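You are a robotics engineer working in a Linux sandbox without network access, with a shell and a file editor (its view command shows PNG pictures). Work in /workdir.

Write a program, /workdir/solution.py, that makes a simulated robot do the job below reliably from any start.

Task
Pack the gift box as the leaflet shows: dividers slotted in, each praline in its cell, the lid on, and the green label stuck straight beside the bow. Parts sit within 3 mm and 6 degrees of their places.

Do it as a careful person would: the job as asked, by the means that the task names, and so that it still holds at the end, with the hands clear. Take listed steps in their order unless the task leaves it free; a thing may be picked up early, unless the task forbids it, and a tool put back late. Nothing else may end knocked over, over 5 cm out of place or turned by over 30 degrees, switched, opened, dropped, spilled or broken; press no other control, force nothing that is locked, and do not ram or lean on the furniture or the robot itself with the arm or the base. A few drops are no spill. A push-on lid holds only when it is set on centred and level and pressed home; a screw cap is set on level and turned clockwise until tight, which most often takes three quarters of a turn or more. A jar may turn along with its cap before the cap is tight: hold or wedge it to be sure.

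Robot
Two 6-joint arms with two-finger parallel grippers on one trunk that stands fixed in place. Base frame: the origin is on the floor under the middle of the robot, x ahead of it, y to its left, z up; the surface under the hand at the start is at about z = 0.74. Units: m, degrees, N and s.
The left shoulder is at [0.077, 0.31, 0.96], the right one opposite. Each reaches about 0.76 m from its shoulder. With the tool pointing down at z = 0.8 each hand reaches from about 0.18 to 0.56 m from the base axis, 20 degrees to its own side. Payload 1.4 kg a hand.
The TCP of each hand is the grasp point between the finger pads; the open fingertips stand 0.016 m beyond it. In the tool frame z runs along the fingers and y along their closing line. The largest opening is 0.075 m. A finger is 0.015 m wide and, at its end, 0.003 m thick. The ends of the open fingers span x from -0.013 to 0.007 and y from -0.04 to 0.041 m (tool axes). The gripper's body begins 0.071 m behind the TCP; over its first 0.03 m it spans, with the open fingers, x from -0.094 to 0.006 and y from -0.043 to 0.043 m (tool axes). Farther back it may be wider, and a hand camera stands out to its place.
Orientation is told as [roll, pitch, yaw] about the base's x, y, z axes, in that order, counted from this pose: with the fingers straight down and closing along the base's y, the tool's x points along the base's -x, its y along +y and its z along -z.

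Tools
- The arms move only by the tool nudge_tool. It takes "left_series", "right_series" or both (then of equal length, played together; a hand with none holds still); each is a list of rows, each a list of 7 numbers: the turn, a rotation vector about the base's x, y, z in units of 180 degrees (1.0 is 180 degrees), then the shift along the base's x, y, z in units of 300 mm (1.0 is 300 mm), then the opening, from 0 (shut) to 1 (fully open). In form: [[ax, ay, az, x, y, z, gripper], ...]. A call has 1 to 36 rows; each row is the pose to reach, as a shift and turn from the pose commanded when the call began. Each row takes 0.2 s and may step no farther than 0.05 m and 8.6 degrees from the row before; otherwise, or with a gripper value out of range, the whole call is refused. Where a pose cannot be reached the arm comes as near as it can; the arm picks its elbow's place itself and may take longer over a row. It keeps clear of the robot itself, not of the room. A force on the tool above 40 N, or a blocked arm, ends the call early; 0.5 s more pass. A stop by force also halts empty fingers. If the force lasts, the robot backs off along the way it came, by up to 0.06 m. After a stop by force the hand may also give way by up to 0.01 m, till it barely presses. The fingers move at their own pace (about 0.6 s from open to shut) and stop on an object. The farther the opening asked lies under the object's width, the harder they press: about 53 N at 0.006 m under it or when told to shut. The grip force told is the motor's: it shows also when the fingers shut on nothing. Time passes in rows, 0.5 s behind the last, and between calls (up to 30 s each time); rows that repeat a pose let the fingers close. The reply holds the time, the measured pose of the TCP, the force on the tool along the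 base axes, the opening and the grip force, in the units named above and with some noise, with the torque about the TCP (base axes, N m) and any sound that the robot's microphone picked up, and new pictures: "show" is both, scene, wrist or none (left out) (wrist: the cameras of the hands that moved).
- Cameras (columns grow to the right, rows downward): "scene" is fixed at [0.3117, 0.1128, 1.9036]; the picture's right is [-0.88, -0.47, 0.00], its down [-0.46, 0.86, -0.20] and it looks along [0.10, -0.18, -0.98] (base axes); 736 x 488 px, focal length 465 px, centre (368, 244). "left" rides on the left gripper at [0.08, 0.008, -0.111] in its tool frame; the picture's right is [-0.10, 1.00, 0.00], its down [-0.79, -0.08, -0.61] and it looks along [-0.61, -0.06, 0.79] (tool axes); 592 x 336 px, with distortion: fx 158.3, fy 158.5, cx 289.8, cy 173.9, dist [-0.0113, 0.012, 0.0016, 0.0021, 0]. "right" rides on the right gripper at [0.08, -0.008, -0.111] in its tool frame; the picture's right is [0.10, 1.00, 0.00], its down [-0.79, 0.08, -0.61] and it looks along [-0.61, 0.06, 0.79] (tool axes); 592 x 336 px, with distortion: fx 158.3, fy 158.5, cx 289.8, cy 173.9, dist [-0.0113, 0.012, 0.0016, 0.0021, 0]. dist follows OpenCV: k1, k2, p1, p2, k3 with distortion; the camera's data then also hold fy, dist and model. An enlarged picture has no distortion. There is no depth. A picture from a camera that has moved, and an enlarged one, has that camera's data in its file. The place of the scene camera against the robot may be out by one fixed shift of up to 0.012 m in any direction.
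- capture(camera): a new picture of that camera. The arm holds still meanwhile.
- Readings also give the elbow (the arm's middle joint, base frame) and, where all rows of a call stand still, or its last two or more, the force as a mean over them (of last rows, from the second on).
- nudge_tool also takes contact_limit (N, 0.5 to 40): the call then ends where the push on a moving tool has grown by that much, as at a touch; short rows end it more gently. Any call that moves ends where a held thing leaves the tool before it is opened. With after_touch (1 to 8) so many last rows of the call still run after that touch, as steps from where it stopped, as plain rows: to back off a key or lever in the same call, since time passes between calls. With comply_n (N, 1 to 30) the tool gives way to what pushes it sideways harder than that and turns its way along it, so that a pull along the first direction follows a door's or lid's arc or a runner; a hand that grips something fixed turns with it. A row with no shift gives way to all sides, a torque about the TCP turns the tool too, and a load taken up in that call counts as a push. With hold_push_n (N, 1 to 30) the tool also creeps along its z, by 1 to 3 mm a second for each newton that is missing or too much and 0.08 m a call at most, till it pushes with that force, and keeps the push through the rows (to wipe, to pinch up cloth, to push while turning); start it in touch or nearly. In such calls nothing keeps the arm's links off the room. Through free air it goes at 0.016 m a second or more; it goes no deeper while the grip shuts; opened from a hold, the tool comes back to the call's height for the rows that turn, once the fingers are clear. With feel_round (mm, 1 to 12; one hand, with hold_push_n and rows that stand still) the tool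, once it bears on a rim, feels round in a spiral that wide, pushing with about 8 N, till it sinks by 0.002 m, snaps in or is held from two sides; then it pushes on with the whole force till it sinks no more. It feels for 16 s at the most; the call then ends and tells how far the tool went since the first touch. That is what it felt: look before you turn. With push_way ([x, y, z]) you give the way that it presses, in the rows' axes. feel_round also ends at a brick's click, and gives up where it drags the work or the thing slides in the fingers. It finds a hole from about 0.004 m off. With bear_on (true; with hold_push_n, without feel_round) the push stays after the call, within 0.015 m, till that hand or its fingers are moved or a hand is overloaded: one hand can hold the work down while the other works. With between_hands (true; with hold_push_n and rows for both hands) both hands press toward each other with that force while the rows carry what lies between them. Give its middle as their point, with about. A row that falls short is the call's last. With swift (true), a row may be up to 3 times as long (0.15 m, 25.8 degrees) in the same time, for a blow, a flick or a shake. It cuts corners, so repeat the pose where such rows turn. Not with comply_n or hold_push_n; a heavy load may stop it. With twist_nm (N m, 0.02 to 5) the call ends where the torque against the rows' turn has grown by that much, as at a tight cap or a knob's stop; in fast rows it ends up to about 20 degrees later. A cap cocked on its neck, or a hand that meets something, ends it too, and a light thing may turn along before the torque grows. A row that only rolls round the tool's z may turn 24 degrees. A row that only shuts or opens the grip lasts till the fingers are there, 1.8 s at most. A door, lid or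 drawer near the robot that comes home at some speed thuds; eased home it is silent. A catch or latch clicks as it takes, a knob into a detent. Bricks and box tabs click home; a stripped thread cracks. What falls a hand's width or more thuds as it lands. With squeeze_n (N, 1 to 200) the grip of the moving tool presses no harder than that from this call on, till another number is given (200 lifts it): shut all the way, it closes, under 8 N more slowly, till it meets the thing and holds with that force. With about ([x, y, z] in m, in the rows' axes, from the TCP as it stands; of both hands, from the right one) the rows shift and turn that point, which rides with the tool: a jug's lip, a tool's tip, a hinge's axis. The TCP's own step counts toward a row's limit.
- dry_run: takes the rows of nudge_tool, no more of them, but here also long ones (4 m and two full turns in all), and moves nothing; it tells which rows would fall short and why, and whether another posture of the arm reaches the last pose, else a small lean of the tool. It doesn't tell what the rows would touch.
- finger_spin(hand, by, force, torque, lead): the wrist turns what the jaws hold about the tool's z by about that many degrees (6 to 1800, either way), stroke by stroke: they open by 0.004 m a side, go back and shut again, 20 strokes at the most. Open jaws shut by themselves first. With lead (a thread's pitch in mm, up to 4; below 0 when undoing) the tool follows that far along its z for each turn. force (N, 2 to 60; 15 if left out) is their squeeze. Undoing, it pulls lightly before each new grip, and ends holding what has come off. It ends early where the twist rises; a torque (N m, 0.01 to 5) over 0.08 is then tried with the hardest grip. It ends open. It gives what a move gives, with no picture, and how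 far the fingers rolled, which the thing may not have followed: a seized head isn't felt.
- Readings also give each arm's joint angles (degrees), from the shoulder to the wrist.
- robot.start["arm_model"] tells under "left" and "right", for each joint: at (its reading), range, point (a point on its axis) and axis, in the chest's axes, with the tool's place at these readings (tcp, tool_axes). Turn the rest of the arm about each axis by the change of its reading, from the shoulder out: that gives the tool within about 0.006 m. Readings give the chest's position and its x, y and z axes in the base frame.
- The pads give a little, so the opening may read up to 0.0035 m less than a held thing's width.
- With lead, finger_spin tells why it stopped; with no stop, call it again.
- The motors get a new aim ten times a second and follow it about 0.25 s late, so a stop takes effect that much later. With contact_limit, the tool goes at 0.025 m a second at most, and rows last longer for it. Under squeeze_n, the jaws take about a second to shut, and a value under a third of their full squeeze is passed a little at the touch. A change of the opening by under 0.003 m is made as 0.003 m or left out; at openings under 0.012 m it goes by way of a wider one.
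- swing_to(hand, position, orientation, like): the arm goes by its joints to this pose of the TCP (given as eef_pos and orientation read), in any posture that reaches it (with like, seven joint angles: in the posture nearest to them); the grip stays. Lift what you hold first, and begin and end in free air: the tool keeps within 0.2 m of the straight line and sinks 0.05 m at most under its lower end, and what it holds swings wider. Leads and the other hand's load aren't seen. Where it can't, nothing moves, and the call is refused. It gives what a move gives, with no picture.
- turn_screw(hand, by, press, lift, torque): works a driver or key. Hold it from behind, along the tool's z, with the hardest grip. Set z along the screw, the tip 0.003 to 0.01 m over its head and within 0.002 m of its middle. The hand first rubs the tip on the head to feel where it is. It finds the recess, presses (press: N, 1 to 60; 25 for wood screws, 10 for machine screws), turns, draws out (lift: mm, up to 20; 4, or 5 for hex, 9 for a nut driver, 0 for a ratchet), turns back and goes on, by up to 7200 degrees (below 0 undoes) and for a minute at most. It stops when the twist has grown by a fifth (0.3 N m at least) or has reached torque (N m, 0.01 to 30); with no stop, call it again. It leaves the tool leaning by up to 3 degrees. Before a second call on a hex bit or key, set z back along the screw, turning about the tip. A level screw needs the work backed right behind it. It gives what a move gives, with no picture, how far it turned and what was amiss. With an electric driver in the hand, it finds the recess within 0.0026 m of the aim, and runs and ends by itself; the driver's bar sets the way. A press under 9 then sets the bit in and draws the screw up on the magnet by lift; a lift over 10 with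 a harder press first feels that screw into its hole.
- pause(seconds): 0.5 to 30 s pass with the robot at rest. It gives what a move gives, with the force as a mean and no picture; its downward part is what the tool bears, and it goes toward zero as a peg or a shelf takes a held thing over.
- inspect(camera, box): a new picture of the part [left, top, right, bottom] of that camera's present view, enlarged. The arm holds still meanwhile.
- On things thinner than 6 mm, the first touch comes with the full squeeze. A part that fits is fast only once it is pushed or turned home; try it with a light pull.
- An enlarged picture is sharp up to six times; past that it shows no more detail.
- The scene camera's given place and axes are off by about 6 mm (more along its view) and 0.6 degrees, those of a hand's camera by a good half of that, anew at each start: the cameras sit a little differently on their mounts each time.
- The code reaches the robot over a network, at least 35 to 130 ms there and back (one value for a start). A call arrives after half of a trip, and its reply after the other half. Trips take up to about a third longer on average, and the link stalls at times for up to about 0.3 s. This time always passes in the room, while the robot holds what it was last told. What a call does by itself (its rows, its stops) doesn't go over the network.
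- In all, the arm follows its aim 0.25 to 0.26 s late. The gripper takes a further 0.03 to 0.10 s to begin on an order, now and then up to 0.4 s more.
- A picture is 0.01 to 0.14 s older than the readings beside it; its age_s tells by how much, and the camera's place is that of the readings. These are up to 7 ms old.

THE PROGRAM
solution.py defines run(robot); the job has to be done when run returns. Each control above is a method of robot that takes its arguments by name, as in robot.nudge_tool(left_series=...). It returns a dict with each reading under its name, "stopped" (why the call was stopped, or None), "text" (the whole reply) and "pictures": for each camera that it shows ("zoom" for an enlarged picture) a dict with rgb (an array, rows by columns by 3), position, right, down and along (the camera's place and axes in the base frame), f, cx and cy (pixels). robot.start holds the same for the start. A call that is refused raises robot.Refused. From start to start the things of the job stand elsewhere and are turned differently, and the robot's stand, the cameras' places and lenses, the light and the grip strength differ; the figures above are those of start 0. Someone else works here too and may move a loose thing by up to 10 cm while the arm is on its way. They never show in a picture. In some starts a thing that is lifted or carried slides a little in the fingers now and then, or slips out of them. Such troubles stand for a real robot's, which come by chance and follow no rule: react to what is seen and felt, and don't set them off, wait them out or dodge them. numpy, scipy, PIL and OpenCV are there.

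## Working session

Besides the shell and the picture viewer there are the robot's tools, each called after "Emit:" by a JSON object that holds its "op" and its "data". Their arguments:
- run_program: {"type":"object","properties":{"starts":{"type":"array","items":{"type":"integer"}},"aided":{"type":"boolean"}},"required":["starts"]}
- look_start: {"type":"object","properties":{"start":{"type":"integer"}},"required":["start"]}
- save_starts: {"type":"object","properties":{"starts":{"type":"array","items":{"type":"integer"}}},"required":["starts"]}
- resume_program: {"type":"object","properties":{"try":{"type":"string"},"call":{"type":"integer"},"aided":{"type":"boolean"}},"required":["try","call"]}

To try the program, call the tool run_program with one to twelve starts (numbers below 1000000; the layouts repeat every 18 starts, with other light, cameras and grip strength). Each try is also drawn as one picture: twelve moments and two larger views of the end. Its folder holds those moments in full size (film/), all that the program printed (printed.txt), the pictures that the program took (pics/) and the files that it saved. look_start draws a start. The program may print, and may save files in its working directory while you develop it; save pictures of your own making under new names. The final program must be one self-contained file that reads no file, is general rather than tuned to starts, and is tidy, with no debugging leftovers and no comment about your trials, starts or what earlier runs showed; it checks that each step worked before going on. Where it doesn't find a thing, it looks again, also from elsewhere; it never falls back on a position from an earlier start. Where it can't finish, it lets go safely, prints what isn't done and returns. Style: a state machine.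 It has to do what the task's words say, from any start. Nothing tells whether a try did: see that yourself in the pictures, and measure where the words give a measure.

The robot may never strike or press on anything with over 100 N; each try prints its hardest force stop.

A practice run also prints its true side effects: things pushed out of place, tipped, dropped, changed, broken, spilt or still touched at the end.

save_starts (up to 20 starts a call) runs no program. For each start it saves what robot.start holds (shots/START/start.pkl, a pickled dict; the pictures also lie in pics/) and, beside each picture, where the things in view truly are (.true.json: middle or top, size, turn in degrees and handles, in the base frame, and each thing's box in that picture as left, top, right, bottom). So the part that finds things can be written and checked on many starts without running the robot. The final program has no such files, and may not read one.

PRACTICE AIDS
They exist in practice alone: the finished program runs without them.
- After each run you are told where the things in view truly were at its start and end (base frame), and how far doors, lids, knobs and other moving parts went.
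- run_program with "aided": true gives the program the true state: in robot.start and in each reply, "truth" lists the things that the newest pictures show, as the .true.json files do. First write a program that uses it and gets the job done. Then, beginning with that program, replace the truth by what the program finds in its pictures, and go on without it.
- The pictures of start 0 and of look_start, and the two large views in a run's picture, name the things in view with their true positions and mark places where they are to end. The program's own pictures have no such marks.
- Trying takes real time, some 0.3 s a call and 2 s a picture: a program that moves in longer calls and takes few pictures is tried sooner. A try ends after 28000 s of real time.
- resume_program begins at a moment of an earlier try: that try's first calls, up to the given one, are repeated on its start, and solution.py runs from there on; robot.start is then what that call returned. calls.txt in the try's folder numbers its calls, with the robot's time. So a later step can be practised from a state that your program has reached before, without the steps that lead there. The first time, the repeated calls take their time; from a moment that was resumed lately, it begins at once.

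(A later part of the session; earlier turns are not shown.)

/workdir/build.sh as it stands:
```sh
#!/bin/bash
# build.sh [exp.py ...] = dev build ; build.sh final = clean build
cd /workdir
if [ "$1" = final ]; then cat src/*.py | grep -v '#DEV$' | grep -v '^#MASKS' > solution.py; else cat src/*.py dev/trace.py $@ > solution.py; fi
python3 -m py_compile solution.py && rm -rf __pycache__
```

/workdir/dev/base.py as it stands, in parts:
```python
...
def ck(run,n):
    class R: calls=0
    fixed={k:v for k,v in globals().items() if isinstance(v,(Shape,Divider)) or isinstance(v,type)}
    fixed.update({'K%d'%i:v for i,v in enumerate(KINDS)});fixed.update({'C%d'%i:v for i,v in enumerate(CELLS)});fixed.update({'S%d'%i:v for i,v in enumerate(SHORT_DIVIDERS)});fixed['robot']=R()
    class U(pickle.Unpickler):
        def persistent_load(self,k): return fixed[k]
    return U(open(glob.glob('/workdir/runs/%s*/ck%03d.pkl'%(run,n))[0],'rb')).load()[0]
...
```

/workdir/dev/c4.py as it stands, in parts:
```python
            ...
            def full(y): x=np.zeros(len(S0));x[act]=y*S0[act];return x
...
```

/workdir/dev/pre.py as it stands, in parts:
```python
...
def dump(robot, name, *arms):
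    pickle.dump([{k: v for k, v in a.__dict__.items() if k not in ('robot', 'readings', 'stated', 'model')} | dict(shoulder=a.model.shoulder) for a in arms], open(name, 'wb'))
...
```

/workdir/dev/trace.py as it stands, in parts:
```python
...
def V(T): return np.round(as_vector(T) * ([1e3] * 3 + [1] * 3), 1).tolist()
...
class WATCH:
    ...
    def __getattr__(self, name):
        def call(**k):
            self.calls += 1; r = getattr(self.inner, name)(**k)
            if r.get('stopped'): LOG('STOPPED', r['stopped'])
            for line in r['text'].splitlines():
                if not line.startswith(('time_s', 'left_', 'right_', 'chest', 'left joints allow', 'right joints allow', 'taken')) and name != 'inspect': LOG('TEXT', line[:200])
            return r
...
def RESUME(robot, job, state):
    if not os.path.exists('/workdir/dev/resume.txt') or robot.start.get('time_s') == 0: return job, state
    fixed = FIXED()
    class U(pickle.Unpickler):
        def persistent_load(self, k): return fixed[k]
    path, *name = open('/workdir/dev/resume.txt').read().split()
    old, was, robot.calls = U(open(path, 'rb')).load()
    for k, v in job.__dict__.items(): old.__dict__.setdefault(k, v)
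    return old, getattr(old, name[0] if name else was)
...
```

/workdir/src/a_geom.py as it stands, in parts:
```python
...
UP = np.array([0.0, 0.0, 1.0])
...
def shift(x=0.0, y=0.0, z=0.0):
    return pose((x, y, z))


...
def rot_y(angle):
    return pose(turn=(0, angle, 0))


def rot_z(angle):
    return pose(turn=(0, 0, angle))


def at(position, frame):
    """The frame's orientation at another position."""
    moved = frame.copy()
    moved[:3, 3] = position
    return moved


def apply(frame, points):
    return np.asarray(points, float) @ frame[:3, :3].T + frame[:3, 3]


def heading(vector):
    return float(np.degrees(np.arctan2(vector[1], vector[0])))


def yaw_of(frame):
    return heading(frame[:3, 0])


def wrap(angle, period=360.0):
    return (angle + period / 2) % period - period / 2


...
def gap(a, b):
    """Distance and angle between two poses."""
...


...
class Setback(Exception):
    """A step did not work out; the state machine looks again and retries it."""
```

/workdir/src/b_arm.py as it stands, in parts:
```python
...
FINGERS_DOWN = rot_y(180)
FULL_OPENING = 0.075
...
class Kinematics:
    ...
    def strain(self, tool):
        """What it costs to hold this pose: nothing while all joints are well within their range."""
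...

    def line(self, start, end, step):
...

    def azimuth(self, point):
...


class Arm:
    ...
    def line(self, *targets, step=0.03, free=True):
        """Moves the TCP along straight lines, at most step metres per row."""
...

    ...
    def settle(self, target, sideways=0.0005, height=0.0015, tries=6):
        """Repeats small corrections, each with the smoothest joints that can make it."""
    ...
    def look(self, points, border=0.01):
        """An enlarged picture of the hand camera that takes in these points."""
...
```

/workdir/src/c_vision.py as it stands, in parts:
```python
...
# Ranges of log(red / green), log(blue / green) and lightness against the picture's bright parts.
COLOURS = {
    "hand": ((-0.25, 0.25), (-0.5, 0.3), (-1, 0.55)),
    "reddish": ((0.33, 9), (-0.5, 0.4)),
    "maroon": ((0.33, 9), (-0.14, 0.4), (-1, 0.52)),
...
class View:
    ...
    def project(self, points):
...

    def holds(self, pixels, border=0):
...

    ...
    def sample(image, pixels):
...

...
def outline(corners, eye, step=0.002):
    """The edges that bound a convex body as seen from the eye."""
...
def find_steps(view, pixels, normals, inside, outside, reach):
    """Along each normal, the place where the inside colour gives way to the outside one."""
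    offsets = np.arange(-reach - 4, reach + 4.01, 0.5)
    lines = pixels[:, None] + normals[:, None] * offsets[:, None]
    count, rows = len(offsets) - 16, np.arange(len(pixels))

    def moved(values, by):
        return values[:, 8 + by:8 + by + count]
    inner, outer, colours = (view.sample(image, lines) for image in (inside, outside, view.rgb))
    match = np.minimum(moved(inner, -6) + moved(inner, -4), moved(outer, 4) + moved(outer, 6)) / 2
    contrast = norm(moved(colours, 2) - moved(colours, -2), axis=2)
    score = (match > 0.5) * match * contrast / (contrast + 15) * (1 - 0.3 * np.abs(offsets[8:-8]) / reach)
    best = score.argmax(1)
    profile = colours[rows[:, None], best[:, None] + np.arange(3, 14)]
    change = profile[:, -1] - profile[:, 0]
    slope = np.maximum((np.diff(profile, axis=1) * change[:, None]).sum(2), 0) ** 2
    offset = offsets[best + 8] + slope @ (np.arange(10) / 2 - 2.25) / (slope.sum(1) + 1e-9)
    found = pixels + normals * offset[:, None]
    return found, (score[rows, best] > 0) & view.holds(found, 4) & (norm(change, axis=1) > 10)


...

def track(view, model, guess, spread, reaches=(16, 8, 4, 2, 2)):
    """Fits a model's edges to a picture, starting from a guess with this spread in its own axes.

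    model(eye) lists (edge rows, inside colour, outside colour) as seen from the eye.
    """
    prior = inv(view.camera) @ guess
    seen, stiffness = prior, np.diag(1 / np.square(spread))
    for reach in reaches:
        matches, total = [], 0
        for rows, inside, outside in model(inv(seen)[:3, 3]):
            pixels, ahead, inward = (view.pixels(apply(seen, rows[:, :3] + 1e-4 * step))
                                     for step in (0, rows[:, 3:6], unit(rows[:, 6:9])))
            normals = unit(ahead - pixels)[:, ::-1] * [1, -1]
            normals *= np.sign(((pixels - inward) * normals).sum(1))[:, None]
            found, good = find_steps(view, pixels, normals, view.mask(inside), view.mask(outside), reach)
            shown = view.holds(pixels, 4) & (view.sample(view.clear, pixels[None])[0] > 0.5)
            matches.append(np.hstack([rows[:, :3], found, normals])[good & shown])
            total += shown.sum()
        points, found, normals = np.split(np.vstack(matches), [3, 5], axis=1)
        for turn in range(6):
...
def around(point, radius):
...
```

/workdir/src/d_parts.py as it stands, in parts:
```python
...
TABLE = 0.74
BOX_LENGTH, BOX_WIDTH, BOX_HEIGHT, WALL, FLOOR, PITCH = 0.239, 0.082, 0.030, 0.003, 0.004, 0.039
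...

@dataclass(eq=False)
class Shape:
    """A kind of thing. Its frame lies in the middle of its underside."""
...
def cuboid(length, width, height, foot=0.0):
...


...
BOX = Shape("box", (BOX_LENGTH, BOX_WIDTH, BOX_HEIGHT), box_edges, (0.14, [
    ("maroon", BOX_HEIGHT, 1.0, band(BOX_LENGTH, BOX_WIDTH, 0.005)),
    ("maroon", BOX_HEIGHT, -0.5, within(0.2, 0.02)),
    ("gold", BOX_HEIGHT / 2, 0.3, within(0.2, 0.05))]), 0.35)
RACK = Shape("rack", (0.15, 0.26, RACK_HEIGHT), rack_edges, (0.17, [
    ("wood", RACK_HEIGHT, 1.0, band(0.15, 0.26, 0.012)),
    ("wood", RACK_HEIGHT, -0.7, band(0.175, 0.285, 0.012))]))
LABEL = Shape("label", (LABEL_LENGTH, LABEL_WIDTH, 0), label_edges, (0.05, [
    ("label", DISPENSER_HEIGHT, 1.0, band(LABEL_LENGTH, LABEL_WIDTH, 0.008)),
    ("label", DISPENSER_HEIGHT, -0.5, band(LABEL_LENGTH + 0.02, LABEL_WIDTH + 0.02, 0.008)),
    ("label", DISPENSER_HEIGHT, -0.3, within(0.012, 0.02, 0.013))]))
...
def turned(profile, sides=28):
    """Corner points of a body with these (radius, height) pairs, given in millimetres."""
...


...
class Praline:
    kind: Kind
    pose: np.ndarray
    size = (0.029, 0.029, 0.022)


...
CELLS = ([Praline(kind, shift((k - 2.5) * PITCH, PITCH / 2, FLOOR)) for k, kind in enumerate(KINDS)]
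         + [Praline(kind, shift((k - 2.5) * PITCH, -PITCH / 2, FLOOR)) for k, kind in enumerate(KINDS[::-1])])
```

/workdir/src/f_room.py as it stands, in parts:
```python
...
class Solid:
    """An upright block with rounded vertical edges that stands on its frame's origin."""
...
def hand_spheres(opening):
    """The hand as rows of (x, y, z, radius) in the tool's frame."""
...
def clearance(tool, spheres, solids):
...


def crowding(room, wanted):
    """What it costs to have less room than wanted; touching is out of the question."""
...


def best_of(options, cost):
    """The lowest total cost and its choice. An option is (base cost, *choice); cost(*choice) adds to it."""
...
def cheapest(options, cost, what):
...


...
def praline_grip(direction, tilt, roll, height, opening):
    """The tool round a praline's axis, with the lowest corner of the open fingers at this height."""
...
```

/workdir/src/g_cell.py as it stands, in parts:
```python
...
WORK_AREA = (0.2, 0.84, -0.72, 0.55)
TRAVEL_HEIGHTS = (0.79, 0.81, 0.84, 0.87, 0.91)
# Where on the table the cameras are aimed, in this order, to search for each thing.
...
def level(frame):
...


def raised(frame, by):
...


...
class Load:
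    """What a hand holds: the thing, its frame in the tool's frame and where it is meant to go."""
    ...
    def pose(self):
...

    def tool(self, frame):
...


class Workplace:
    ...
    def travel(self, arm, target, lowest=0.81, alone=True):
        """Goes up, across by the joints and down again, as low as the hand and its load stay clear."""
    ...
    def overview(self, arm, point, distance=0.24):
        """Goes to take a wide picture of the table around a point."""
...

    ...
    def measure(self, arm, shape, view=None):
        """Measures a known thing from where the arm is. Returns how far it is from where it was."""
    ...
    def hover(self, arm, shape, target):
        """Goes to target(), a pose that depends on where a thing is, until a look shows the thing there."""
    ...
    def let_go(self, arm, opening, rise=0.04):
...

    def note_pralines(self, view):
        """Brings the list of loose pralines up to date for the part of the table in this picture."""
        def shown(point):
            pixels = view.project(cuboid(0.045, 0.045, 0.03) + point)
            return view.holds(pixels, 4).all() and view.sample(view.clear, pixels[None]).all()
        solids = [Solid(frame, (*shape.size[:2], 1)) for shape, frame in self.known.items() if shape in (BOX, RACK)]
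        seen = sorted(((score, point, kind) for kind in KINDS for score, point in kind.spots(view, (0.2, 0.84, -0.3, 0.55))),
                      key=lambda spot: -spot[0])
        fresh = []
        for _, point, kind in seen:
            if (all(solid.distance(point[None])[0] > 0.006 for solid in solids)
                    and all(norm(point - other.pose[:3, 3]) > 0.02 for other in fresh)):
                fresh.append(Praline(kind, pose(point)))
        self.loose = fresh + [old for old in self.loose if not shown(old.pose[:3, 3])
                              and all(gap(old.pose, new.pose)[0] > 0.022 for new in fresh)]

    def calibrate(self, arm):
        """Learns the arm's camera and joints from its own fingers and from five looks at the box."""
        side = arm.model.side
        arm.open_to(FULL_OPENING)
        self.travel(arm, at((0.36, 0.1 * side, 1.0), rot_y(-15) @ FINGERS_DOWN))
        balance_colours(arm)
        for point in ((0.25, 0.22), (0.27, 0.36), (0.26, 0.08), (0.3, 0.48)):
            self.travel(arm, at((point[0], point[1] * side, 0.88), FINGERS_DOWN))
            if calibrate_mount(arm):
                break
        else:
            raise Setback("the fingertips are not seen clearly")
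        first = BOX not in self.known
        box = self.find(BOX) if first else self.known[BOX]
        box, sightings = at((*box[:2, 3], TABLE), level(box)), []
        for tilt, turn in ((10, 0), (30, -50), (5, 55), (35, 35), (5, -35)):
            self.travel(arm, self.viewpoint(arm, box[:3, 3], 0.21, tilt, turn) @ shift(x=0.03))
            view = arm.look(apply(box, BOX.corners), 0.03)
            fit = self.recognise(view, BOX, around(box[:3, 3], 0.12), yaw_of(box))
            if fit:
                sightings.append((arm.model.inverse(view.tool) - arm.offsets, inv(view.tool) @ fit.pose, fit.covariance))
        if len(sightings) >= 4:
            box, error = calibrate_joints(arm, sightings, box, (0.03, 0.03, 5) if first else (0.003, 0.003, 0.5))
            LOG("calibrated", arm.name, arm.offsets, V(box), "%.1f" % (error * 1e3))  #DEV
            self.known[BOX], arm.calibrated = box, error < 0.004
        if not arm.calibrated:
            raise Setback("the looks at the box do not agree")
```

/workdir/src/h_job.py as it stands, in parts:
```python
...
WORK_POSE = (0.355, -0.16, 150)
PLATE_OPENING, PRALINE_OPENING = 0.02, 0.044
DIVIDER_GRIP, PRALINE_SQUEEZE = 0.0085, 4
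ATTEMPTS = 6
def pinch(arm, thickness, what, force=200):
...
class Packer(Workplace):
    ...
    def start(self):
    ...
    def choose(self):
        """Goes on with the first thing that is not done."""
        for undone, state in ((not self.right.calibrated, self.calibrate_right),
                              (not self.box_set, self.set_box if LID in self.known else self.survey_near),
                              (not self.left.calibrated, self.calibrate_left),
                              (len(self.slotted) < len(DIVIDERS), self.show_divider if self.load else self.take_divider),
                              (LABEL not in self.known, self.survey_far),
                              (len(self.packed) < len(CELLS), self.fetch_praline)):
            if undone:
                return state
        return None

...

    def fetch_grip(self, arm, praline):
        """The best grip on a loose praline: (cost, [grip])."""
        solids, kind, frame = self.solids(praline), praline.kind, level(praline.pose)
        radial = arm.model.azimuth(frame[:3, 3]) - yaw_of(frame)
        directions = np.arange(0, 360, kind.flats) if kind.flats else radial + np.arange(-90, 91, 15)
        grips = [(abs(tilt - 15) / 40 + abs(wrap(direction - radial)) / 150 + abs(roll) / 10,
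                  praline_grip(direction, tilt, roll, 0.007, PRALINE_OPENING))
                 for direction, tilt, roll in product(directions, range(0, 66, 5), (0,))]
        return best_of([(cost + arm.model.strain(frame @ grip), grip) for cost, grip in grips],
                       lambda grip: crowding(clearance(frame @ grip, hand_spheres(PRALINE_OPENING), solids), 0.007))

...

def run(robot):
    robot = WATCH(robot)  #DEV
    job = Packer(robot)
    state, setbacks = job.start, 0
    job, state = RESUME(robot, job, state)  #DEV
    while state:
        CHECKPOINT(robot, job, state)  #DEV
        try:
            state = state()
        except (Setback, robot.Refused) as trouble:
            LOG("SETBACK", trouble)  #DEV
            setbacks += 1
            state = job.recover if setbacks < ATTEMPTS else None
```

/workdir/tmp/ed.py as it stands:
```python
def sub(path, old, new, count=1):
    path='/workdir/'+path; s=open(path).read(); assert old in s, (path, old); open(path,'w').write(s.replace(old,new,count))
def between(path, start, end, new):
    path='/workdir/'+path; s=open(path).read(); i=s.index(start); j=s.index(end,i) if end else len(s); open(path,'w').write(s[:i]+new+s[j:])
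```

View /workdir/tmp/a.png

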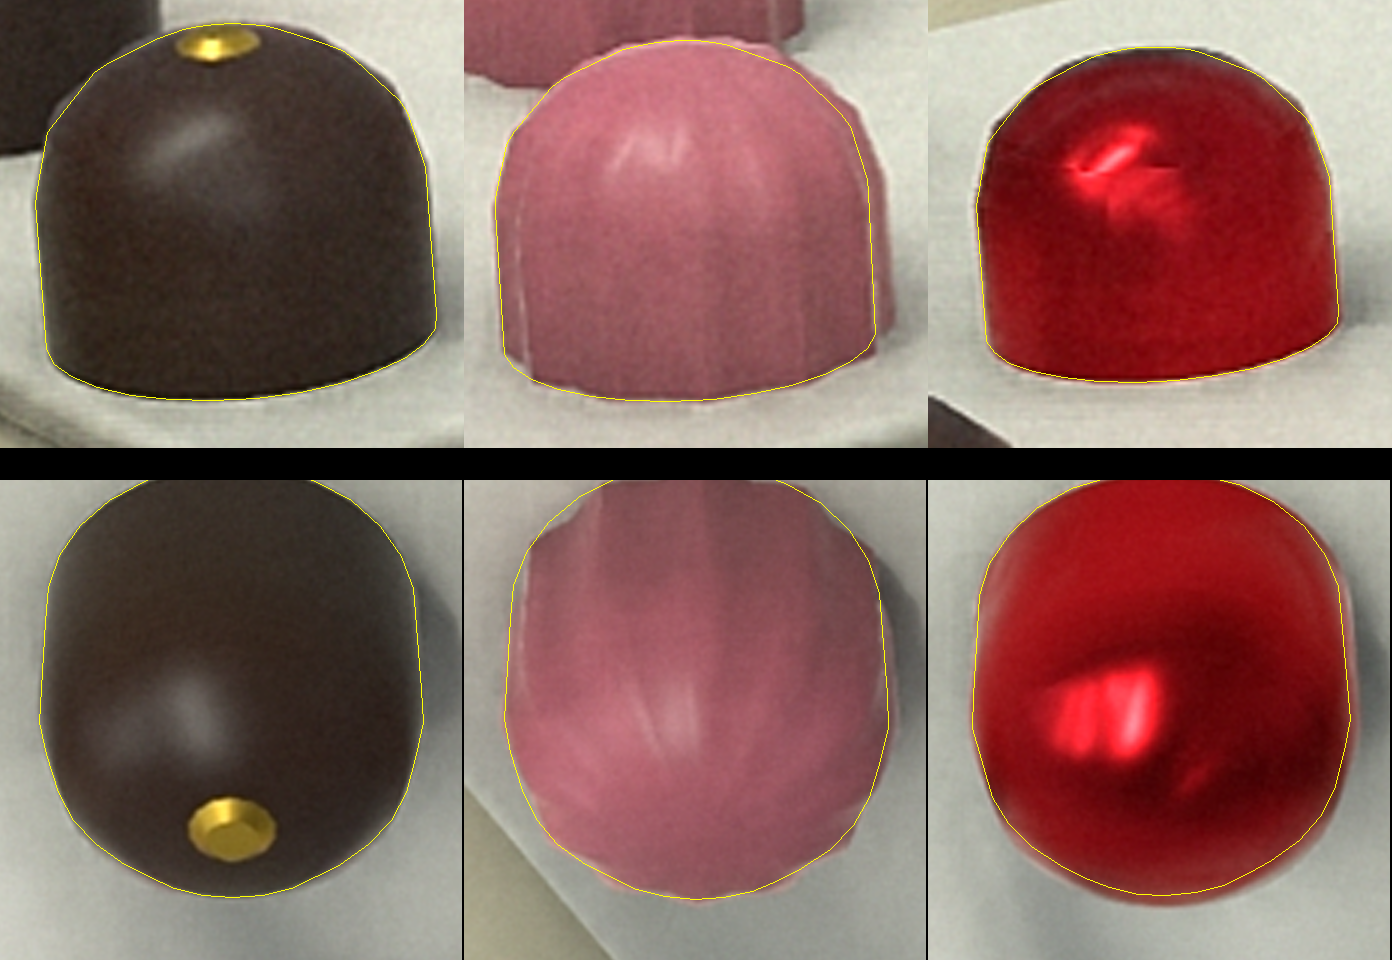

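```bash
cd /workdir; python3 - <<'E'
exec(open('/workdir/tmp/ed.py').read())
sub('src/c_vision.py','''COLOURS = {
''','''COLOURS = {
    "any": ((-9, 9), (-9, 9), (-1, 9)),
''')
sub('src/c_vision.py','norm(change, axis=1) > 10','norm(change, axis=1) > 8')
between('src/d_parts.py','@dataclass(eq=False)\nclass Kind:','@dataclass(eq=False)\nclass Praline:','''def rounded_block(width, height, radius):
    ball = [rot_z(a)[:3, :3] @ rot_y(b)[:3, 0] for a in range(0, 360, 45) for b in range(-90, 91, 45)]
    return (cuboid(width - 2 * radius, width - 2 * radius, height - 2 * radius, radius)[:, None]
            + radius * np.array(ball)).reshape(-1, 3)


DOME = turned(((13.5, 0), (13.5, 11), (12.4, 16), (9.3, 19.8), (4.5, 21.7), (1, 22)))
NUT = turned(((5.3, 17.5), (5.3, 19.6), (3, 21.6)))


@dataclass(eq=False)
class Kind:
    """A kind of praline. It has flats every `flats` degrees and looks the same every `period`."""
    name: str
    colour: str
    body: np.ndarray
    width: float = 0.027
    flats: float = 0
    period: float = 0

    def spots(self, view, area):
        if self.colour == "cream":
            return spots(view, (("milk", 0.002, 1.0), ("not cream", 0.0085, -1.0)), 0.021, area)
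        return spots(view, ((self.colour, 0.008, 0.75), (self.colour, 0.004, 0.25), (self.colour, 0.02, -1.3),
                            ("label", 0.02, -1.0)), 0.012, area)

    def fit(self, view, guess, spread, yaws=(0,), shown=lambda rows: rows):
        """Fits the patch of colour first and the exact outline then. A white praline's patch is its nut."""
        white = self.colour == "cream"

        def patch(eye):
            body, colour = (NUT, "milk") if white else (self.body, self.colour)
            return [(shown(outline(body, eye, 0.0005 if white else 0.001)), colour, "not " + colour)]

        def exact(eye):
            rim = shown(outline(self.body, eye, 0.001))
            return [(rim, "any", "any")] + patch(eye) if white else [(rim, "any", "not " + self.colour)]
        size = view.focal / norm(guess[:3, 3] - view.camera[:3, 3])
        reaches = [max(2.0, reach * size) for reach in (0.007, 0.004, 0.002, 0.001)]
        rough = max((track(view, patch, guess @ rot_z(yaw), spread, reaches) for yaw in yaws), key=lambda fit: fit.share)
        fit = track(view, exact, at(guess[:3, 3], rough.pose), spread, (reaches[-1], 3, 2), rough.pose)
        fit.share = min(fit.share, 3 * rough.share)
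        if self.period > self.flats:
            x, y = np.meshgrid(*[np.linspace(-0.008, 0.008, 33)] * 2)
            top = view.sample(view.light, view.project(apply(fit.pose, np.stack([x, y, np.full_like(x, 0.0208)], -1))))
            fit.pose = fit.pose @ rot_z(90 * (len(yaws) > 1 and top.mean(1).std() > top.mean(0).std()))
        return fit


KINDS = (Kind("dark dome", "dark", DOME),
         Kind("white nut", "cream", turned(((12.8, 0), (13.5, 16.2), (12.3, 18)))),
         Kind("square milk", "milk", rounded_block(0.025, 0.0203, 0.002), 0.025, 90, 180),
         Kind("pink fluted", "pink", DOME * (1.02, 1.02, 1)),
         Kind("green pistachio", "green", turned(((14.4, 0), (14.4, 16.2), (11.6, 20.3)), 6), 0.025, 60, 60),
         Kind("red dome", "red", DOME))


''')
sub('src/d_parts.py','''    pose: np.ndarray
    size =''','''    pose: np.ndarray
    staged: bool = False
    size =''')
sub('src/c_vision.py','def track(view, model, guess, spread, reaches=(16, 8, 4, 2, 2)):','def track(view, model, guess, spread, reaches=(16, 8, 4, 2, 2), start=None):')
sub('src/c_vision.py','''    seen, stiffness = prior, np.diag(1 / np.square(spread))
''','''    seen, stiffness = prior if start is None else inv(view.camera) @ start, np.diag(1 / np.square(spread))
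''')
sub('src/c_vision.py','''"""Fits a model's edges to a picture, starting from a guess with this spread in its own axes.''','''"""Fits a model's edges to a picture, given a guess with this spread in its own axes.''')
sub('src/c_vision.py','''        for rows, inside, outside in model(inv(seen)[:3, 3]):
''','''        for rows, inside, outside in model(inv(seen)[:3, 3]):
            rows = rows if len(rows) else np.full((1, 9), np.inf)
''') if 0 else None
p='src/g_cell.py'
between(p,'    def note_pralines(self, view):','    def calibrate(self, arm):','''    def note_pralines(self, view, area=PRALINE_AREA):
        """Brings the list of loose pralines up to date for the part of the table in this picture."""
        def shown(point):
            pixels = view.project(cuboid(0.04, 0.04, 0.025) + point)
            return (area[0] < point[0] - 0.01 < area[1] - 0.02 and area[2] < point[1] - 0.01 < area[3] - 0.02
                    and view.holds(pixels, 4).all() and view.sample(view.clear, pixels[None]).all())
        solids = [Solid(frame, (*shape.size[:2], 1)) for shape, frame in self.known.items() if shape in (BOX, RACK)]
        fresh = []
        for _, point, kind in sorted(((*spot, kind) for kind in KINDS for spot in kind.spots(view, area)),
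                                     key=lambda spot: -spot[0]):
            if (all(solid.distance(point[None])[0] > 0.006 for solid in solids)
                    and all(norm(point - other.pose[:3, 3]) > 0.02 for other in fresh)):
                same = [old for old in self.loose if old.kind is kind and norm(point - old.pose[:3, 3]) < 0.018]
                fresh.append(same[0] if same and same[0] not in fresh else Praline(kind, pose(point)))
        self.loose = fresh + [old for old in self.loose if not shown(old.pose[:3, 3])
                              and all(gap(old.pose, new.pose)[0] > 0.022 for new in fresh)]

    def measure_praline(self, arm, praline):
        """Measures a loose praline from close by. Returns how far it is from where it was."""
        last, kind = praline.pose, praline.kind
        view = arm.look(apply(last, cuboid(*praline.size)), 0.03)
        near = [point for _, point in kind.spots(view, around(last[:3, 3], 0.03))]
        point = min(near, key=lambda point: norm(point - last[:3, 3]), default=last[:3, 3])
        fit = kind.fit(view, at((*point[:2], last[2, 3]), level(last)), (0.01, 0.01, 0.003, 2, 2, 15 if kind.flats else 0.1),
                       np.arange(0, kind.flats or 1, 15))
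        LOG("praline", kind.name, len(near), "%.2f" % fit.share, V(fit.pose))  #DEV
        if fit.share < 0.3:
            self.note_pralines(self.overview(arm, last[:2, 3], 0.2))
            raise Setback("the %s praline is not where it was" % kind.name)
        praline.pose = level(fit.pose)
        return gap(praline.pose, last)[0]

''')
sub(p,'TRAVEL_HEIGHTS =','PRALINE_AREA = (0.2, 0.84, -0.3, 0.55)\nTRAVEL_HEIGHTS =')
p='src/h_job.py'
sub(p,'''PLATE_OPENING, PRALINE_OPENING = 0.02, 0.044
''','''STAGE = (0.31, 0.03)
PLATE_OPENING, PRALINE_OPENING = 0.02, 0.044
''')
sub(p,'''(len(self.packed) < len(CELLS), self.fetch_praline)):''','''(len(self.packed) < len(CELLS), self.carry_praline if self.load else self.take_praline)):''')
between(p,'    def fetch_grip(self','def run(robot)','''    def open_cells(self):
        """The empty cells of the row that is being filled."""
        row = CELLS[:len(KINDS)] if len(self.packed) < len(KINDS) else CELLS[len(KINDS):]
        return {cell.kind: cell for cell in row if cell not in self.packed}

    def fetch_grip(self, arm, praline):
        """The best grip to bring a loose praline near: (cost, (grip, no place in the box))."""
        solids, kind, frame = self.solids(praline), praline.kind, praline.pose
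        radial = arm.model.azimuth(frame[:3, 3]) - yaw_of(frame)
        directions = np.arange(90, 450, kind.flats) if kind.flats else radial + np.arange(-90, 91, 15)
        grips = [(abs(tilt - 15) / 40 + abs(wrap(direction - radial)) / 150 + abs(roll) / 10,
                  praline_grip(direction, tilt, roll, 0.007, PRALINE_OPENING))
                 for direction, tilt, roll in product(directions, range(0, 66, 5), (0,))]
        return best_of([(cost + arm.model.strain(frame @ grip), grip, None) for cost, grip in grips],
                       lambda grip, _: crowding(clearance(frame @ grip, hand_spheres(PRALINE_OPENING), solids), 0.007))

    def packing_grip(self, arm, praline):
        """The best grip to put a praline into its cell: (cost, (grip, its place in the box's frame))."""
        solids, kind, box = self.solids(praline), praline.kind, self.known[BOX]
        cell, options = self.open_cells()[kind], []
        for direction, tilt in product((-90, 90), (10, 15, 20, 25)):
            grip = praline_grip(direction, tilt, 0, CELL_GRIP, kind.width)
            placing = abs(tilt - 15) / 20 + arm.model.strain(box @ cell.pose @ grip)
            options += [(placing + arm.model.strain(praline.pose @ rot_z(turn) @ grip), rot_z(turn) @ grip, cell.pose @ rot_z(-turn))
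                        for turn in np.arange(0, 360 * np.isfinite(placing), kind.period or 15)]
        return best_of([(cost + abs(wrap(heading(-(praline.pose @ grip)[:3, 0]) - arm.model.azimuth(praline.pose[:3, 3]))) / 150, grip, place)
                        for cost, grip, place in options],
                       lambda grip, _: crowding(clearance(praline.pose @ grip, hand_spheres(PRALINE_OPENING), solids), 0.007))

    def take_praline(self):
        """Takes a staged praline for its cell, or else the handiest one that the row needs."""
        needed = [praline for praline in self.loose if praline.kind in self.open_cells()]
        if not needed:
            del self.known[LABEL]
            raise Setback("a praline is not to be seen")
        options = [(norm(praline.pose[:2, 3] - arm.model.shoulder[:2]) / 0.1, arm, praline, self.fetch_grip)
                   for praline in needed for arm in (self.left, self.right)]
        options += [(-9, self.right, praline, self.packing_grip) for praline in needed if praline.staged]
        arm, praline, plan = cheapest(options, lambda arm, praline, plan: plan(arm, praline)[0], "reach a praline")
        arm.grip, moved = PRALINE_OPENING / FULL_OPENING, np.inf
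        for _ in range(6):
            cost, way = plan(arm, praline)
            if not way:
                raise Setback("there is no grip on the %s praline" % praline.kind.name)
            target = praline.pose @ way[0]
            distance, angle = gap(arm.pose, raised(target, 0.03))
            if moved < 0.012 and distance < 0.015 and angle < 20:
                break
            self.travel(arm, raised(target, 0.03), 0.79)
            moved = self.measure_praline(arm, praline)
        else:
            raise Setback("the %s praline keeps moving" % praline.kind.name)
        LOG("take", arm.name, plan.__name__, "%.2f" % cost, V(way[0]))  #DEV
        arm.line(raised(target, 0.02), raised(target, 0.001), step=0.008)
        arm.settle(target, 0.001, 0.0015, 3)
        pinch(arm, praline.kind.width, "praline", PRALINE_SQUEEZE)
        self.loose.remove(praline)
        self.load = Load(arm, praline, inv(arm.pose) @ praline.pose, way[1])
        return self.carry_praline

    def carry_praline(self):
        return self.stage_praline if self.load.goal is None else self.place_praline

    def stage_praline(self):
        """Sets the praline down on a free spot, turned so that the right hand can pack it."""
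        load, solids = self.load, self.solids()
        arm, praline = load.arm, load.thing

        def cost(frame):
            total = self.cost(arm, load.tool(frame), PRALINE_OPENING, solids)
            total += crowding(clearance(frame, np.array([(0, 0, 0.005, 0.015)]), solids[1:]), 0.04)
            return total if np.isinf(total) else total + self.packing_grip(self.right, Praline(praline.kind, frame))[0]
        radial = yaw_of(load.pose) - heading(-arm.pose[:3, 0])
        spots_ = [(x, y, TABLE) for x, y in product(np.arange(0.25, 0.5, 0.03), np.arange(-0.06, 0.16, 0.03))]
        frame = cheapest([(norm(np.subtract(point[:2], STAGE)) / 0.1 + abs(turn) / 150,
                           pose(point, UP * (arm.model.azimuth(point) + radial + turn)))
                          for point, turn in product(spots_, range(-90, 91, 15))], cost, "set a praline down")
        LOG("stage", V(frame))  #DEV
        self.travel(arm, load.tool(raised(frame, 0.012)), 0.79)
        arm.line(load.tool(raised(frame, 0.002)), step=0.004, free=False)
        praline.pose, praline.staged = at((*load.pose[:2, 3], TABLE), level(load.pose)), True
        self.loose.append(praline)
        self.let_go(arm, PRALINE_OPENING, 0.03)
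        return self.choose

    def place_praline(self):
        """Looks at the box and at the praline in the fingers, and sets the praline into its cell."""
        load, arm, kind = self.load, self.right, self.load.thing.kind
        self.hover(arm, BOX, lambda: load.tool(raised(self.known[BOX] @ load.goal, BOX_HEIGHT + 0.004)))
        frame = load.pose @ inv(load.goal) @ self.open_cells()[kind].pose
        fit = kind.fit(arm.look(apply(frame, cuboid(*Praline.size)), 0.02), frame, (0.002, 0.004, 0.001, 3, 0.3, 3 if kind.flats else 0.1))
        LOG("in hand %.2f" % fit.share, V(inv(frame) @ fit.pose))  #DEV
        if fit.share > 0.3:
            load.held = inv(arm.pose) @ at(fit.pose[:3, 3], load.pose)
        target = load.tool(self.known[BOX] @ load.goal)
        arm.line(raised(target, 0.024), raised(target, 0.005), step=0.005)
        arm.settle(raised(target, 0.0015), 0.0005, 0.0012)
        LOG("release", V(inv(self.known[BOX] @ load.goal) @ load.pose))  #DEV
        self.placed = self.open_cells()[kind]
        self.let_go(arm, kind.width + 0.004)
        return self.check_praline

    def check_praline(self):
        """Looks down into the cell."""
        arm, cell = self.right, self.placed
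        box = self.known[BOX]
        arm.grip = PRALINE_OPENING / FULL_OPENING
        above = [(0, box @ cell.pose @ rot_z(turn) @ shift(0.035, 0, 0.075) @ FINGERS_DOWN) for turn in (-90, 90)]
        self.travel(arm, cheapest(above, arm.model.strain, "look into a cell"))
        view = arm.look(apply(box, BOX.corners))
        self.measure(arm, BOX, view)
        frame = self.known[BOX] @ cell.pose
        fit = cell.kind.fit(view, frame, (0.004, 0.004, 0.0003, 0.3, 0.3, 8 if cell.kind.flats else 0.1))
        LOG("check", cell.kind.name, "%.2f" % fit.share, V(inv(frame) @ fit.pose))  #DEV
        arm.look(apply(frame, cuboid(*Praline.size)), 0.02)  #DEV
        self.packed.append(cell)
        return self.choose


''')
sub(p,'DIVIDER_GRIP, PRALINE_SQUEEZE = 0.0085, 4','DIVIDER_GRIP, CELL_GRIP, PRALINE_SQUEEZE = 0.0085, 0.011, 4')
s=open('dev/trace.py').read()
s=s.replace("            for line in r['text']","            if r.get('truth'): DEV['truth'] = r['truth']; pickle.dump(r['truth'], open('truth%03d.pkl' % self.calls, 'wb'))\n            for line in r['text']")
s=s.replace("    for k, v in job.__dict__.items()","    old.left.readings.update({k: v for k, v in robot.start.items() if k.startswith(('left_', 'right_', 'time'))})\n    for k, v in job.__dict__.items()")
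open('dev/trace.py','w').write(s)
E
cat > tmp/x.py <<'E'
exec(open('/workdir/dev/base.py').read())
job=ck('021',244)
sets={'pink':[246,250,252],'green':[254,290],'red':[258,260,262,264],'milk':[266,268,270,272],'dark':[274,276,282,284],'cream':[278,286]}
kinds={k.colour:k for k in KINDS}
def LOG(*a): print(*a)
class A: pass
for c,ks in sets.items():
    for k in ks:
        v=load('021',k); a=A(); a.look=lambda *x:v
        p=min(job.loose,key=lambda p:norm(v.project(p.pose[:3,3]+UP*.01)-v.size/2)+1e4*(p.kind is not kinds[c]))
        t=time.time();job.measure_praline(a,Praline(p.kind,p.pose.copy()))
t=time.time()
for p in job.loose: print(p.kind.name, job.fetch_grip(job.left,p)[0], job.fetch_grip(job.right,p)[0])
print(time.time()-t)
E
python3 tmp/x.py
```

```text
praline pink fluted 1 0.48 [575.7, 152.3, 740.7, -1.0, 0.5, 0.0]
praline pink fluted 1 0.50 [544.3, 91.2, 740.1, -0.5, 0.1, 0.0]
praline pink fluted 1 0.44 [545.9, 91.1, 740.6, -0.3, -0.1, 0.0]
praline green pistachio 1 0.83 [623.7, 23.9, 738.6, 1.6, 0.3, 20.3]
praline green pistachio 1 0.77 [687.7, 110.0, 737.5, 1.0, 0.3, 34.2]
praline red dome 1 0.98 [543.4, 206.1, 741.4, 1.1, 0.7, -0.0]
praline red dome 1 0.93 [542.4, 205.8, 741.9, -0.4, 0.3, -0.0]
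praline red dome 1 0.86 [528.3, 258.3, 741.5, -0.4, 0.3, -0.0]
praline red dome 1 0.94 [526.2, 257.3, 741.7, -0.8, 0.1, -0.0]
praline square milk 1 0.92 [465.0, 280.3, 742.6, 1.6, 0.4, 138.0]
praline square milk 1 0.99 [462.6, 280.9, 742.7, 1.0, -0.4, 138.7]
praline square milk 1 0.74 [409.0, 112.0, 737.1, 0.9, 0.5, 9.7]
praline square milk 1 0.98 [406.3, 110.9, 738.4, 0.9, -1.5, 9.5]
praline dark dome 1 0.88 [465.8, 91.5, 742.6, 0.0, -0.0, 0.0]
praline dark dome 1 0.96 [464.9, 92.5, 743.0, 0.8, 0.9, 0.0]
praline dark dome 1 0.96 [485.7, 148.8, 742.5, -0.0, 0.5, 0.0]
praline dark dome 1 0.99 [484.3, 149.9, 742.9, 0.0, 1.1, 0.0]
praline white nut 1 0.79 [665.2, 282.2, 736.6, 0.2, 1.5, 0.0]
praline white nut 1 0.41 [715.9, 209.8, 738.0, 0.3, 0.8, -0.0]
pink fluted 0.05925215560039022 1.0696144720638556
pink fluted 0.006333368526924382 0.5826604848475343
green pistachio 0.5962007544353553 0.7562682780209412
red dome 0.0 3.2863886680037555
red dome 0.0 inf
square milk 0.018520333534250616 inf
square milk 0.19582801777335135 0.4175610929753146
dark dome 0.0 0.2829441698624947
white nut 0.4622639770112028 inf
dark dome 0.0 0.5598204686789232
white nut 0.8208043767859896 inf
green pistachio 0.8804796817144813 inf
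2.55094575881958
```

```bash
cd /workdir; sed -i 's/DOME \* (1.02, 1.02, 1)/DOME * (1.01, 1.01, 1)/' src/d_parts.py; ./build.sh
```

```text
(no output)
```

Emit:
{"op": "run_program", "data": {"starts": [44,23,21]}}

```text
start 44: the program ran to its end; ended at 900 s after 356 calls; force stops 0; side effects: gb praline0b broken; picture: runs/022_start44/film.png
truly, at the start (base frame, m): praline box middle [0.39, -0.141, 0.756], turned 58.0 degrees; long divider middle [0.587, -0.408, 0.752], turned -60.0 degrees; short divider middle [0.464, -0.364, 0.752], turned 30.0 degrees; short divider middle [0.49, -0.407, 0.752], turned 30.0 degrees; short divider middle [0.515, -0.45, 0.752], turned 30.0 degrees; short divider middle [0.54, -0.493, 0.752], turned 30.0 degrees; short divider middle [0.566, -0.536, 0.752], turned 30.0 degrees; dark dome praline middle [0.488, 0.151, 0.756], turned -90.0 degrees; dark dome praline middle [0.478, 0.096, 0.756], turned -87.0 degrees; white nut praline middle [0.666, 0.287, 0.749], turned 34.0 degrees; white nut praline middle [0.72, 0.213, 0.749], turned 92.0 degrees; square milk praline middle [0.466, 0.283, 0.755], turned -40.0 degrees; square milk praline middle [0.41, 0.111, 0.75], turned -170.0 degrees; pink fluted praline middle [0.577, 0.156, 0.756], turned 22.0 degrees; pink fluted praline middle [0.545, 0.094, 0.756], turned -90.0 degrees; green pistachio praline middle [0.692, 0.114, 0.75], turned 154.0 degrees
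truly, at the end (base frame, m): praline box middle [0.215, 0.06, 0.766], turned -56.0 degrees; long divider middle [0.215, 0.059, 0.764], turned -56.0 degrees; short divider middle [0.259, -0.005, 0.77], turned 34.0 degrees; short divider middle [0.237, 0.027, 0.767], turned 35.0 degrees; short divider middle [0.216, 0.06, 0.764], turned 34.0 degrees; short divider middle [0.194, 0.092, 0.76], turned 34.0 degrees; short divider middle [0.172, 0.125, 0.757], turned 34.0 degrees; dark dome praline middle [0.259, -0.033, 0.773], turned -133.0 degrees; dark dome praline middle [0.273, -0.011, 0.75], turned -123.0 degrees; white nut praline middle [0.666, 0.287, 0.749], turned 34.0 degrees; white nut praline middle [0.72, 0.213, 0.749], turned 92.0 degrees; square milk praline middle [0.392, 0.063, 0.75], turned -51.0 degrees; square milk praline middle [0.214, 0.037, 0.765], turned 124.0 degrees; pink fluted praline middle [0.577, 0.156, 0.756], turned 22.0 degrees; pink fluted praline middle [0.545, 0.094, 0.756], turned -90.0 degrees; green pistachio praline middle [0.692, 0.114, 0.75], turned 154.0 degrees

start 23: the program ran to its end; ended at 813 s after 315 calls; force stops 0; side effects: none; picture: runs/022_start23/film.png
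truly, at the start (base frame, m): praline box middle [0.384, -0.087, 0.756], turned -54.0 degrees; long divider middle [0.59, -0.403, 0.752], turned -97.0 degrees; short divider middle [0.52, -0.293, 0.752], turned -7.0 degrees; short divider middle [0.514, -0.343, 0.752], turned -7.0 degrees; short divider middle [0.507, -0.392, 0.752], turned -7.0 degrees; short divider middle [0.501, -0.442, 0.752], turned -7.0 degrees; short divider middle [0.495, -0.492, 0.752], turned -7.0 degrees; dark dome praline middle [0.441, 0.136, 0.755], turned -135.0 degrees; dark dome praline middle [0.448, 0.07, 0.756], turned 31.0 degrees; white nut praline middle [0.589, 0.252, 0.754], turned -92.0 degrees; white nut praline middle [0.696, 0.16, 0.749], turned -82.0 degrees; square milk praline middle [0.454, 0.277, 0.755], turned -34.0 degrees; square milk praline middle [0.473, 0.2, 0.755], turned -92.0 degrees; pink fluted praline middle [0.527, 0.14, 0.756], turned -92.0 degrees; pink fluted praline middle [0.533, 0.051, 0.754], turned -13.0 degrees; green pistachio praline middle [0.609, 0.177, 0.755], turned 99.0 degrees
truly, at the end (base frame, m): praline box middle [0.207, 0.071, 0.764], turned -33.0 degrees; long divider middle [0.208, 0.071, 0.761], turned 147.0 degrees; short divider middle [0.273, 0.029, 0.77], turned 58.0 degrees; short divider middle [0.24, 0.05, 0.766], turned 58.0 degrees; short divider middle [0.208, 0.071, 0.761], turned 58.0 degrees; short divider middle [0.175, 0.092, 0.757], turned 58.0 degrees; short divider middle [0.142, 0.113, 0.752], turned 58.0 degrees; dark dome praline middle [0.278, 0.005, 0.774], turned -143.0 degrees; dark dome praline middle [0.301, 0.001, 0.751], turned 9.0 degrees; white nut praline middle [0.589, 0.252, 0.754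], turned -92.0 degrees; white nut praline middle [0.696, 0.16, 0.749], turned -82.0 degrees; square milk praline middle [0.215, 0.044, 0.764], turned -30.0 degrees; square milk praline middle [0.473, 0.2, 0.755], turned -92.0 degrees; pink fluted praline middle [0.527, 0.141, 0.756], turned -92.0 degrees; pink fluted praline middle [0.533, 0.051, 0.754], turned -13.0 degrees; green pistachio praline middle [0.609, 0.177, 0.755], turned 99.0 degrees

start 21: the program ran to its end; ended at 881 s after 325 calls; force stops 0; side effects: gb praline5a is still touched; picture: runs/022_start21/film.png
truly, at the start (base frame, m): praline box middle [0.392, -0.178, 0.756], turned -106.0 degrees; long divider middle [0.469, -0.505, 0.752], turned -114.0 degrees; short divider middle [0.433, -0.38, 0.752], turned -24.0 degrees; short divider middle [0.413, -0.425, 0.752], turned -24.0 degrees; short divider middle [0.393, -0.471, 0.752], turned -24.0 degrees; short divider middle [0.373, -0.517, 0.752], turned -24.0 degrees; short divider middle [0.352, -0.563, 0.752], turned -24.0 degrees; dark dome praline middle [0.488, 0.115, 0.756], turned 54.0 degrees; dark dome praline middle [0.478, 0.056, 0.756], turned -87.0 degrees; white nut praline middle [0.602, 0.215, 0.754], turned -90.0 degrees; white nut praline middle [0.665, 0.145, 0.749], turned -52.0 degrees; square milk praline middle [0.488, 0.216, 0.755], turned -90.0 degrees; square milk praline middle [0.488, 0.159, 0.755], turned -90.0 degrees; pink fluted praline middle [0.545, 0.102, 0.756], turned -90.0 degrees; pink fluted praline middle [0.57, 0.031, 0.756], turned -173.0 degrees; green pistachio praline middle [0.64, 0.085, 0.753], turned 68.0 degrees
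truly, at the end (base frame, m): praline box middle [0.174, 0.065, 0.755], turned 144.0 degrees; long divider middle [0.175, 0.065, 0.752], turned 144.0 degrees; short divider middle [0.238, 0.018, 0.752], turned 53.0 degrees; short divider middle [0.206, 0.042, 0.752], turned 53.0 degrees; short divider middle [0.174, 0.065, 0.752], turned 54.0 degrees; short divider middle [0.143, 0.088, 0.752], turned 54.0 degrees; dark dome praline middle [0.245, -0.011, 0.755], turned 33.0 degrees; dark dome praline middle [0.31, 0.013, 0.751], turned -112.0 degrees; white nut praline middle [0.602, 0.216, 0.754], turned -90.0 degrees; white nut praline middle [0.665, 0.145, 0.749], turned -52.0 degrees; square milk praline middle [0.488, 0.216, 0.755], turned -90.0 degrees; square milk praline middle [0.179, 0.04, 0.754], turned 143.0 degrees; pink fluted praline middle [0.545, 0.102, 0.756], turned -90.0 degrees; pink fluted praline middle [0.57, 0.031, 0.756], turned -173.0 degrees; green pistachio praline middle [0.64, 0.085, 0.753], turned 68.0 degrees; green pistachio praline middle [0.621, 0.026, 0.755], turned -110.0 degrees
```

```bash
cd /workdir; ls -d runs/02*; for d in runs/022*; do echo $d; cat $d/printed.txt | head -5; grep -c . $d/log.txt; grep -E "SETBACK|STOPPED|pull" $d/log.txt; tail -1 $d/log.txt; done
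```

```text
runs/020_start8
runs/021_start8
runs/022_start21
runs/022_start23
runs/022_start44
runs/022_start21
197
[272] SETBACK the box is not where it was
[290] SETBACK the dark dome praline is not where it was
[297] SETBACK the dark dome praline is not where it was
[319] SETBACK the box is not where it was
[322] SETBACK the box is not where it was
[325] SETBACK the box is not where it was
[325] SETBACK the box is not where it was
runs/022_start23
178
[268] SETBACK the box is not where it was
[287] SETBACK the dark dome praline is not where it was
[294] SETBACK the dark dome praline is not where it was
[301] SETBACK the dark dome praline is not where it was
[308] SETBACK the dark dome praline is not where it was
[315] SETBACK the dark dome praline is not where it was
[315] SETBACK the dark dome praline is not where it was
runs/022_start44
193
[242] SETBACK the square milk praline is not where it was
[307] SETBACK the box is not where it was
[325] SETBACK the dark dome praline is not where it was
[332] SETBACK the dark dome praline is not where it was
[350] SETBACK the red dome praline is not where it was
[356] SETBACK the red dome praline is not where it was
[356] SETBACK the red dome praline is not where it was
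```

```bash
cd /workdir; for s in 21 23 44; do grep STATE runs/022_start$s/log.txt | tail -1; done; awk '/survey_far/{f=1} f' runs/022_start21/log.txt | cut -c1-170 | head -75
```

```text
[323] STATE place_praline 878.6 1089
[310] STATE take_praline 798.7 904
[352] STATE take_praline 892.8 1061
[198] STATE survey_far 526.5 513
[201] recognise label 0.32 0.99 [374.5, 325.2, 816.1, -0.1, 0.2, -0.7]
[203] recognise label 0.86 0.98 [373.4, 323.3, 816.2, -0.1, 0.6, -0.9]
[211] [('g', [634.5, 80.6]), ('p', [566.5, 28.2]), ('r', [544.5, 210.6]), ('r', [542.3, 155.5]), ('g', [618.6, 22.8]), ('p', [542.2, 98.9]), ('s', [487.9, 159.3]), ('s', 
[211] STATE choose 571.6 561
[211] STATE take_praline 571.6 561
[213] praline square milk 1 0.98 [485.0, 159.7, 740.8, 0.2, 0.1, 90.1]
[213] take left fetch_grip 0.11 [0.0, 3.1, 24.0, 119.3, 119.3, -15.7]
[217] pinch 0.0236
[217] STATE carry_praline 584.7 569
[217] STATE stage_praline 584.7 570
[217] stage [310.0, 30.0, 740.0, 0.0, 0.0, 44.1]
[221] STATE choose 600.0 590
[221] STATE take_praline 600.0 590
[225] praline square milk 1 0.98 [305.5, 31.5, 738.6, -0.8, 0.2, 43.8]
[225] take right packing_grip 0.54 [-0.0, -3.1, 28.0, -119.3, 119.3, 15.7]
[227] pinch 0.0236
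[227] STATE carry_praline 619.6 604
[227] STATE place_praline 619.6 604
[229] measure box 0.71 [351.1, -163.5, 740.7, 1.2, -0.4, 150.3]
[230] in hand 0.00 [0.1, 0.0, -0.0, 0.1, -0.0, -0.0]
[237] release [-0.7, -1.0, 2.2, -0.6, 0.4, -0.0]
[239] STATE check_praline 638.9 624
[241] measure box 0.77 [349.7, -164.0, 741.4, 0.8, -0.2, 150.1]
[241] check square milk 0.60 [-0.1, -1.6, -0.0, 0.0, 0.0, -0.6]
[242] STATE choose 641.5 627
[242] STATE take_praline 641.5 627
[245] praline dark dome 1 0.99 [486.2, 116.7, 740.9, -0.6, 0.4, -0.0]
[245] take left fetch_grip 0.00 [-2.9, 1.2, 24.0, 31.7, 162.2, -4.2]
[248] pinch 0.024
[248] STATE carry_praline 656.0 636
[248] STATE stage_praline 656.0 636
[248] stage [310.0, 30.0, 740.0, 0.0, 0.0, -23.6]
[252] STATE choose 679.5 670
[252] STATE take_praline 679.5 670
[255] praline dark dome 1 1.00 [310.3, 34.0, 739.3, 0.5, 1.0, -23.7]
[255] take right packing_grip 0.01 [-0.8, -3.0, 28.0, -102.0, 132.9, 13.4]
[258] pinch 0.023
[258] STATE carry_praline 695.6 681
[258] STATE place_praline 695.6 681
[260] measure box 0.65 [349.3, -161.2, 740.1, 0.7, -0.4, 150.3]
[261] in hand 0.43 [0.4, -0.8, -0.1, -1.1, -0.0, -0.0]
[268] release [0.5, 0.1, 2.3, -0.0, 0.1, 0.0]
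[270] STATE check_praline 715.0 702
[272] measure box 0.02 [349.9, -160.0, 740.1, 0.4, -0.4, 150.9]
[272] recognise box 0.94 0.32 [340.6, -113.8, 755.9, -2.9, 0.1, 151.1]
[272] SETBACK the box is not where it was
[272] STATE recover 717.6 711
[274] STATE choose 728.2 739
[274] STATE take_praline 728.2 739
[277] praline dark dome 1 1.00 [476.9, 57.0, 741.2, -0.6, 0.2, 0.0]
[277] take left fetch_grip 0.00 [-2.7, 1.5, 24.0, 41.5, 160.1, -5.5]
[281] pinch 0.0238
[281] STATE carry_praline 745.5 790
[281] STATE stage_praline 745.5 790
[281] stage [310.0, 30.0, 740.0, 0.0, 0.0, -16.6]
[285] STATE choose 758.2 839
[285] STATE take_praline 758.2 839
[288] praline dark dome 0 0.29 [310.1, 34.4, 740.9, -0.4, 0.4, -16.4]
[290] SETBACK the dark dome praline is not where it was
[290] STATE recover 771.7 884
[292] STATE choose 775.9 888
[292] STATE take_praline 775.9 888
[295] praline dark dome 0 0.10 [336.6, 31.2, 740.0, -0.2, 0.1, 0.0]
[297] SETBACK the dark dome praline is not where it was
[297] STATE recover 789.1 910
[299] STATE choose 793.2 914
[299] STATE take_praline 793.2 914
[301] praline red dome 1 1.00 [541.3, 214.9, 740.9, 0.6, -0.5, 0.0]
[301] take left fetch_grip 0.00 [-3.1, 0.5, 24.0, 13.0, 164.5, -1.7]
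[306] pinch 0.024
[306] STATE carry_praline 806.4 931
[306] STATE stage_praline 806.4 931
[306] stage [310.0, 30.0, 740.0, 0.0, 0.0, -36.6]
[310] STATE choose 845.6 1031
```

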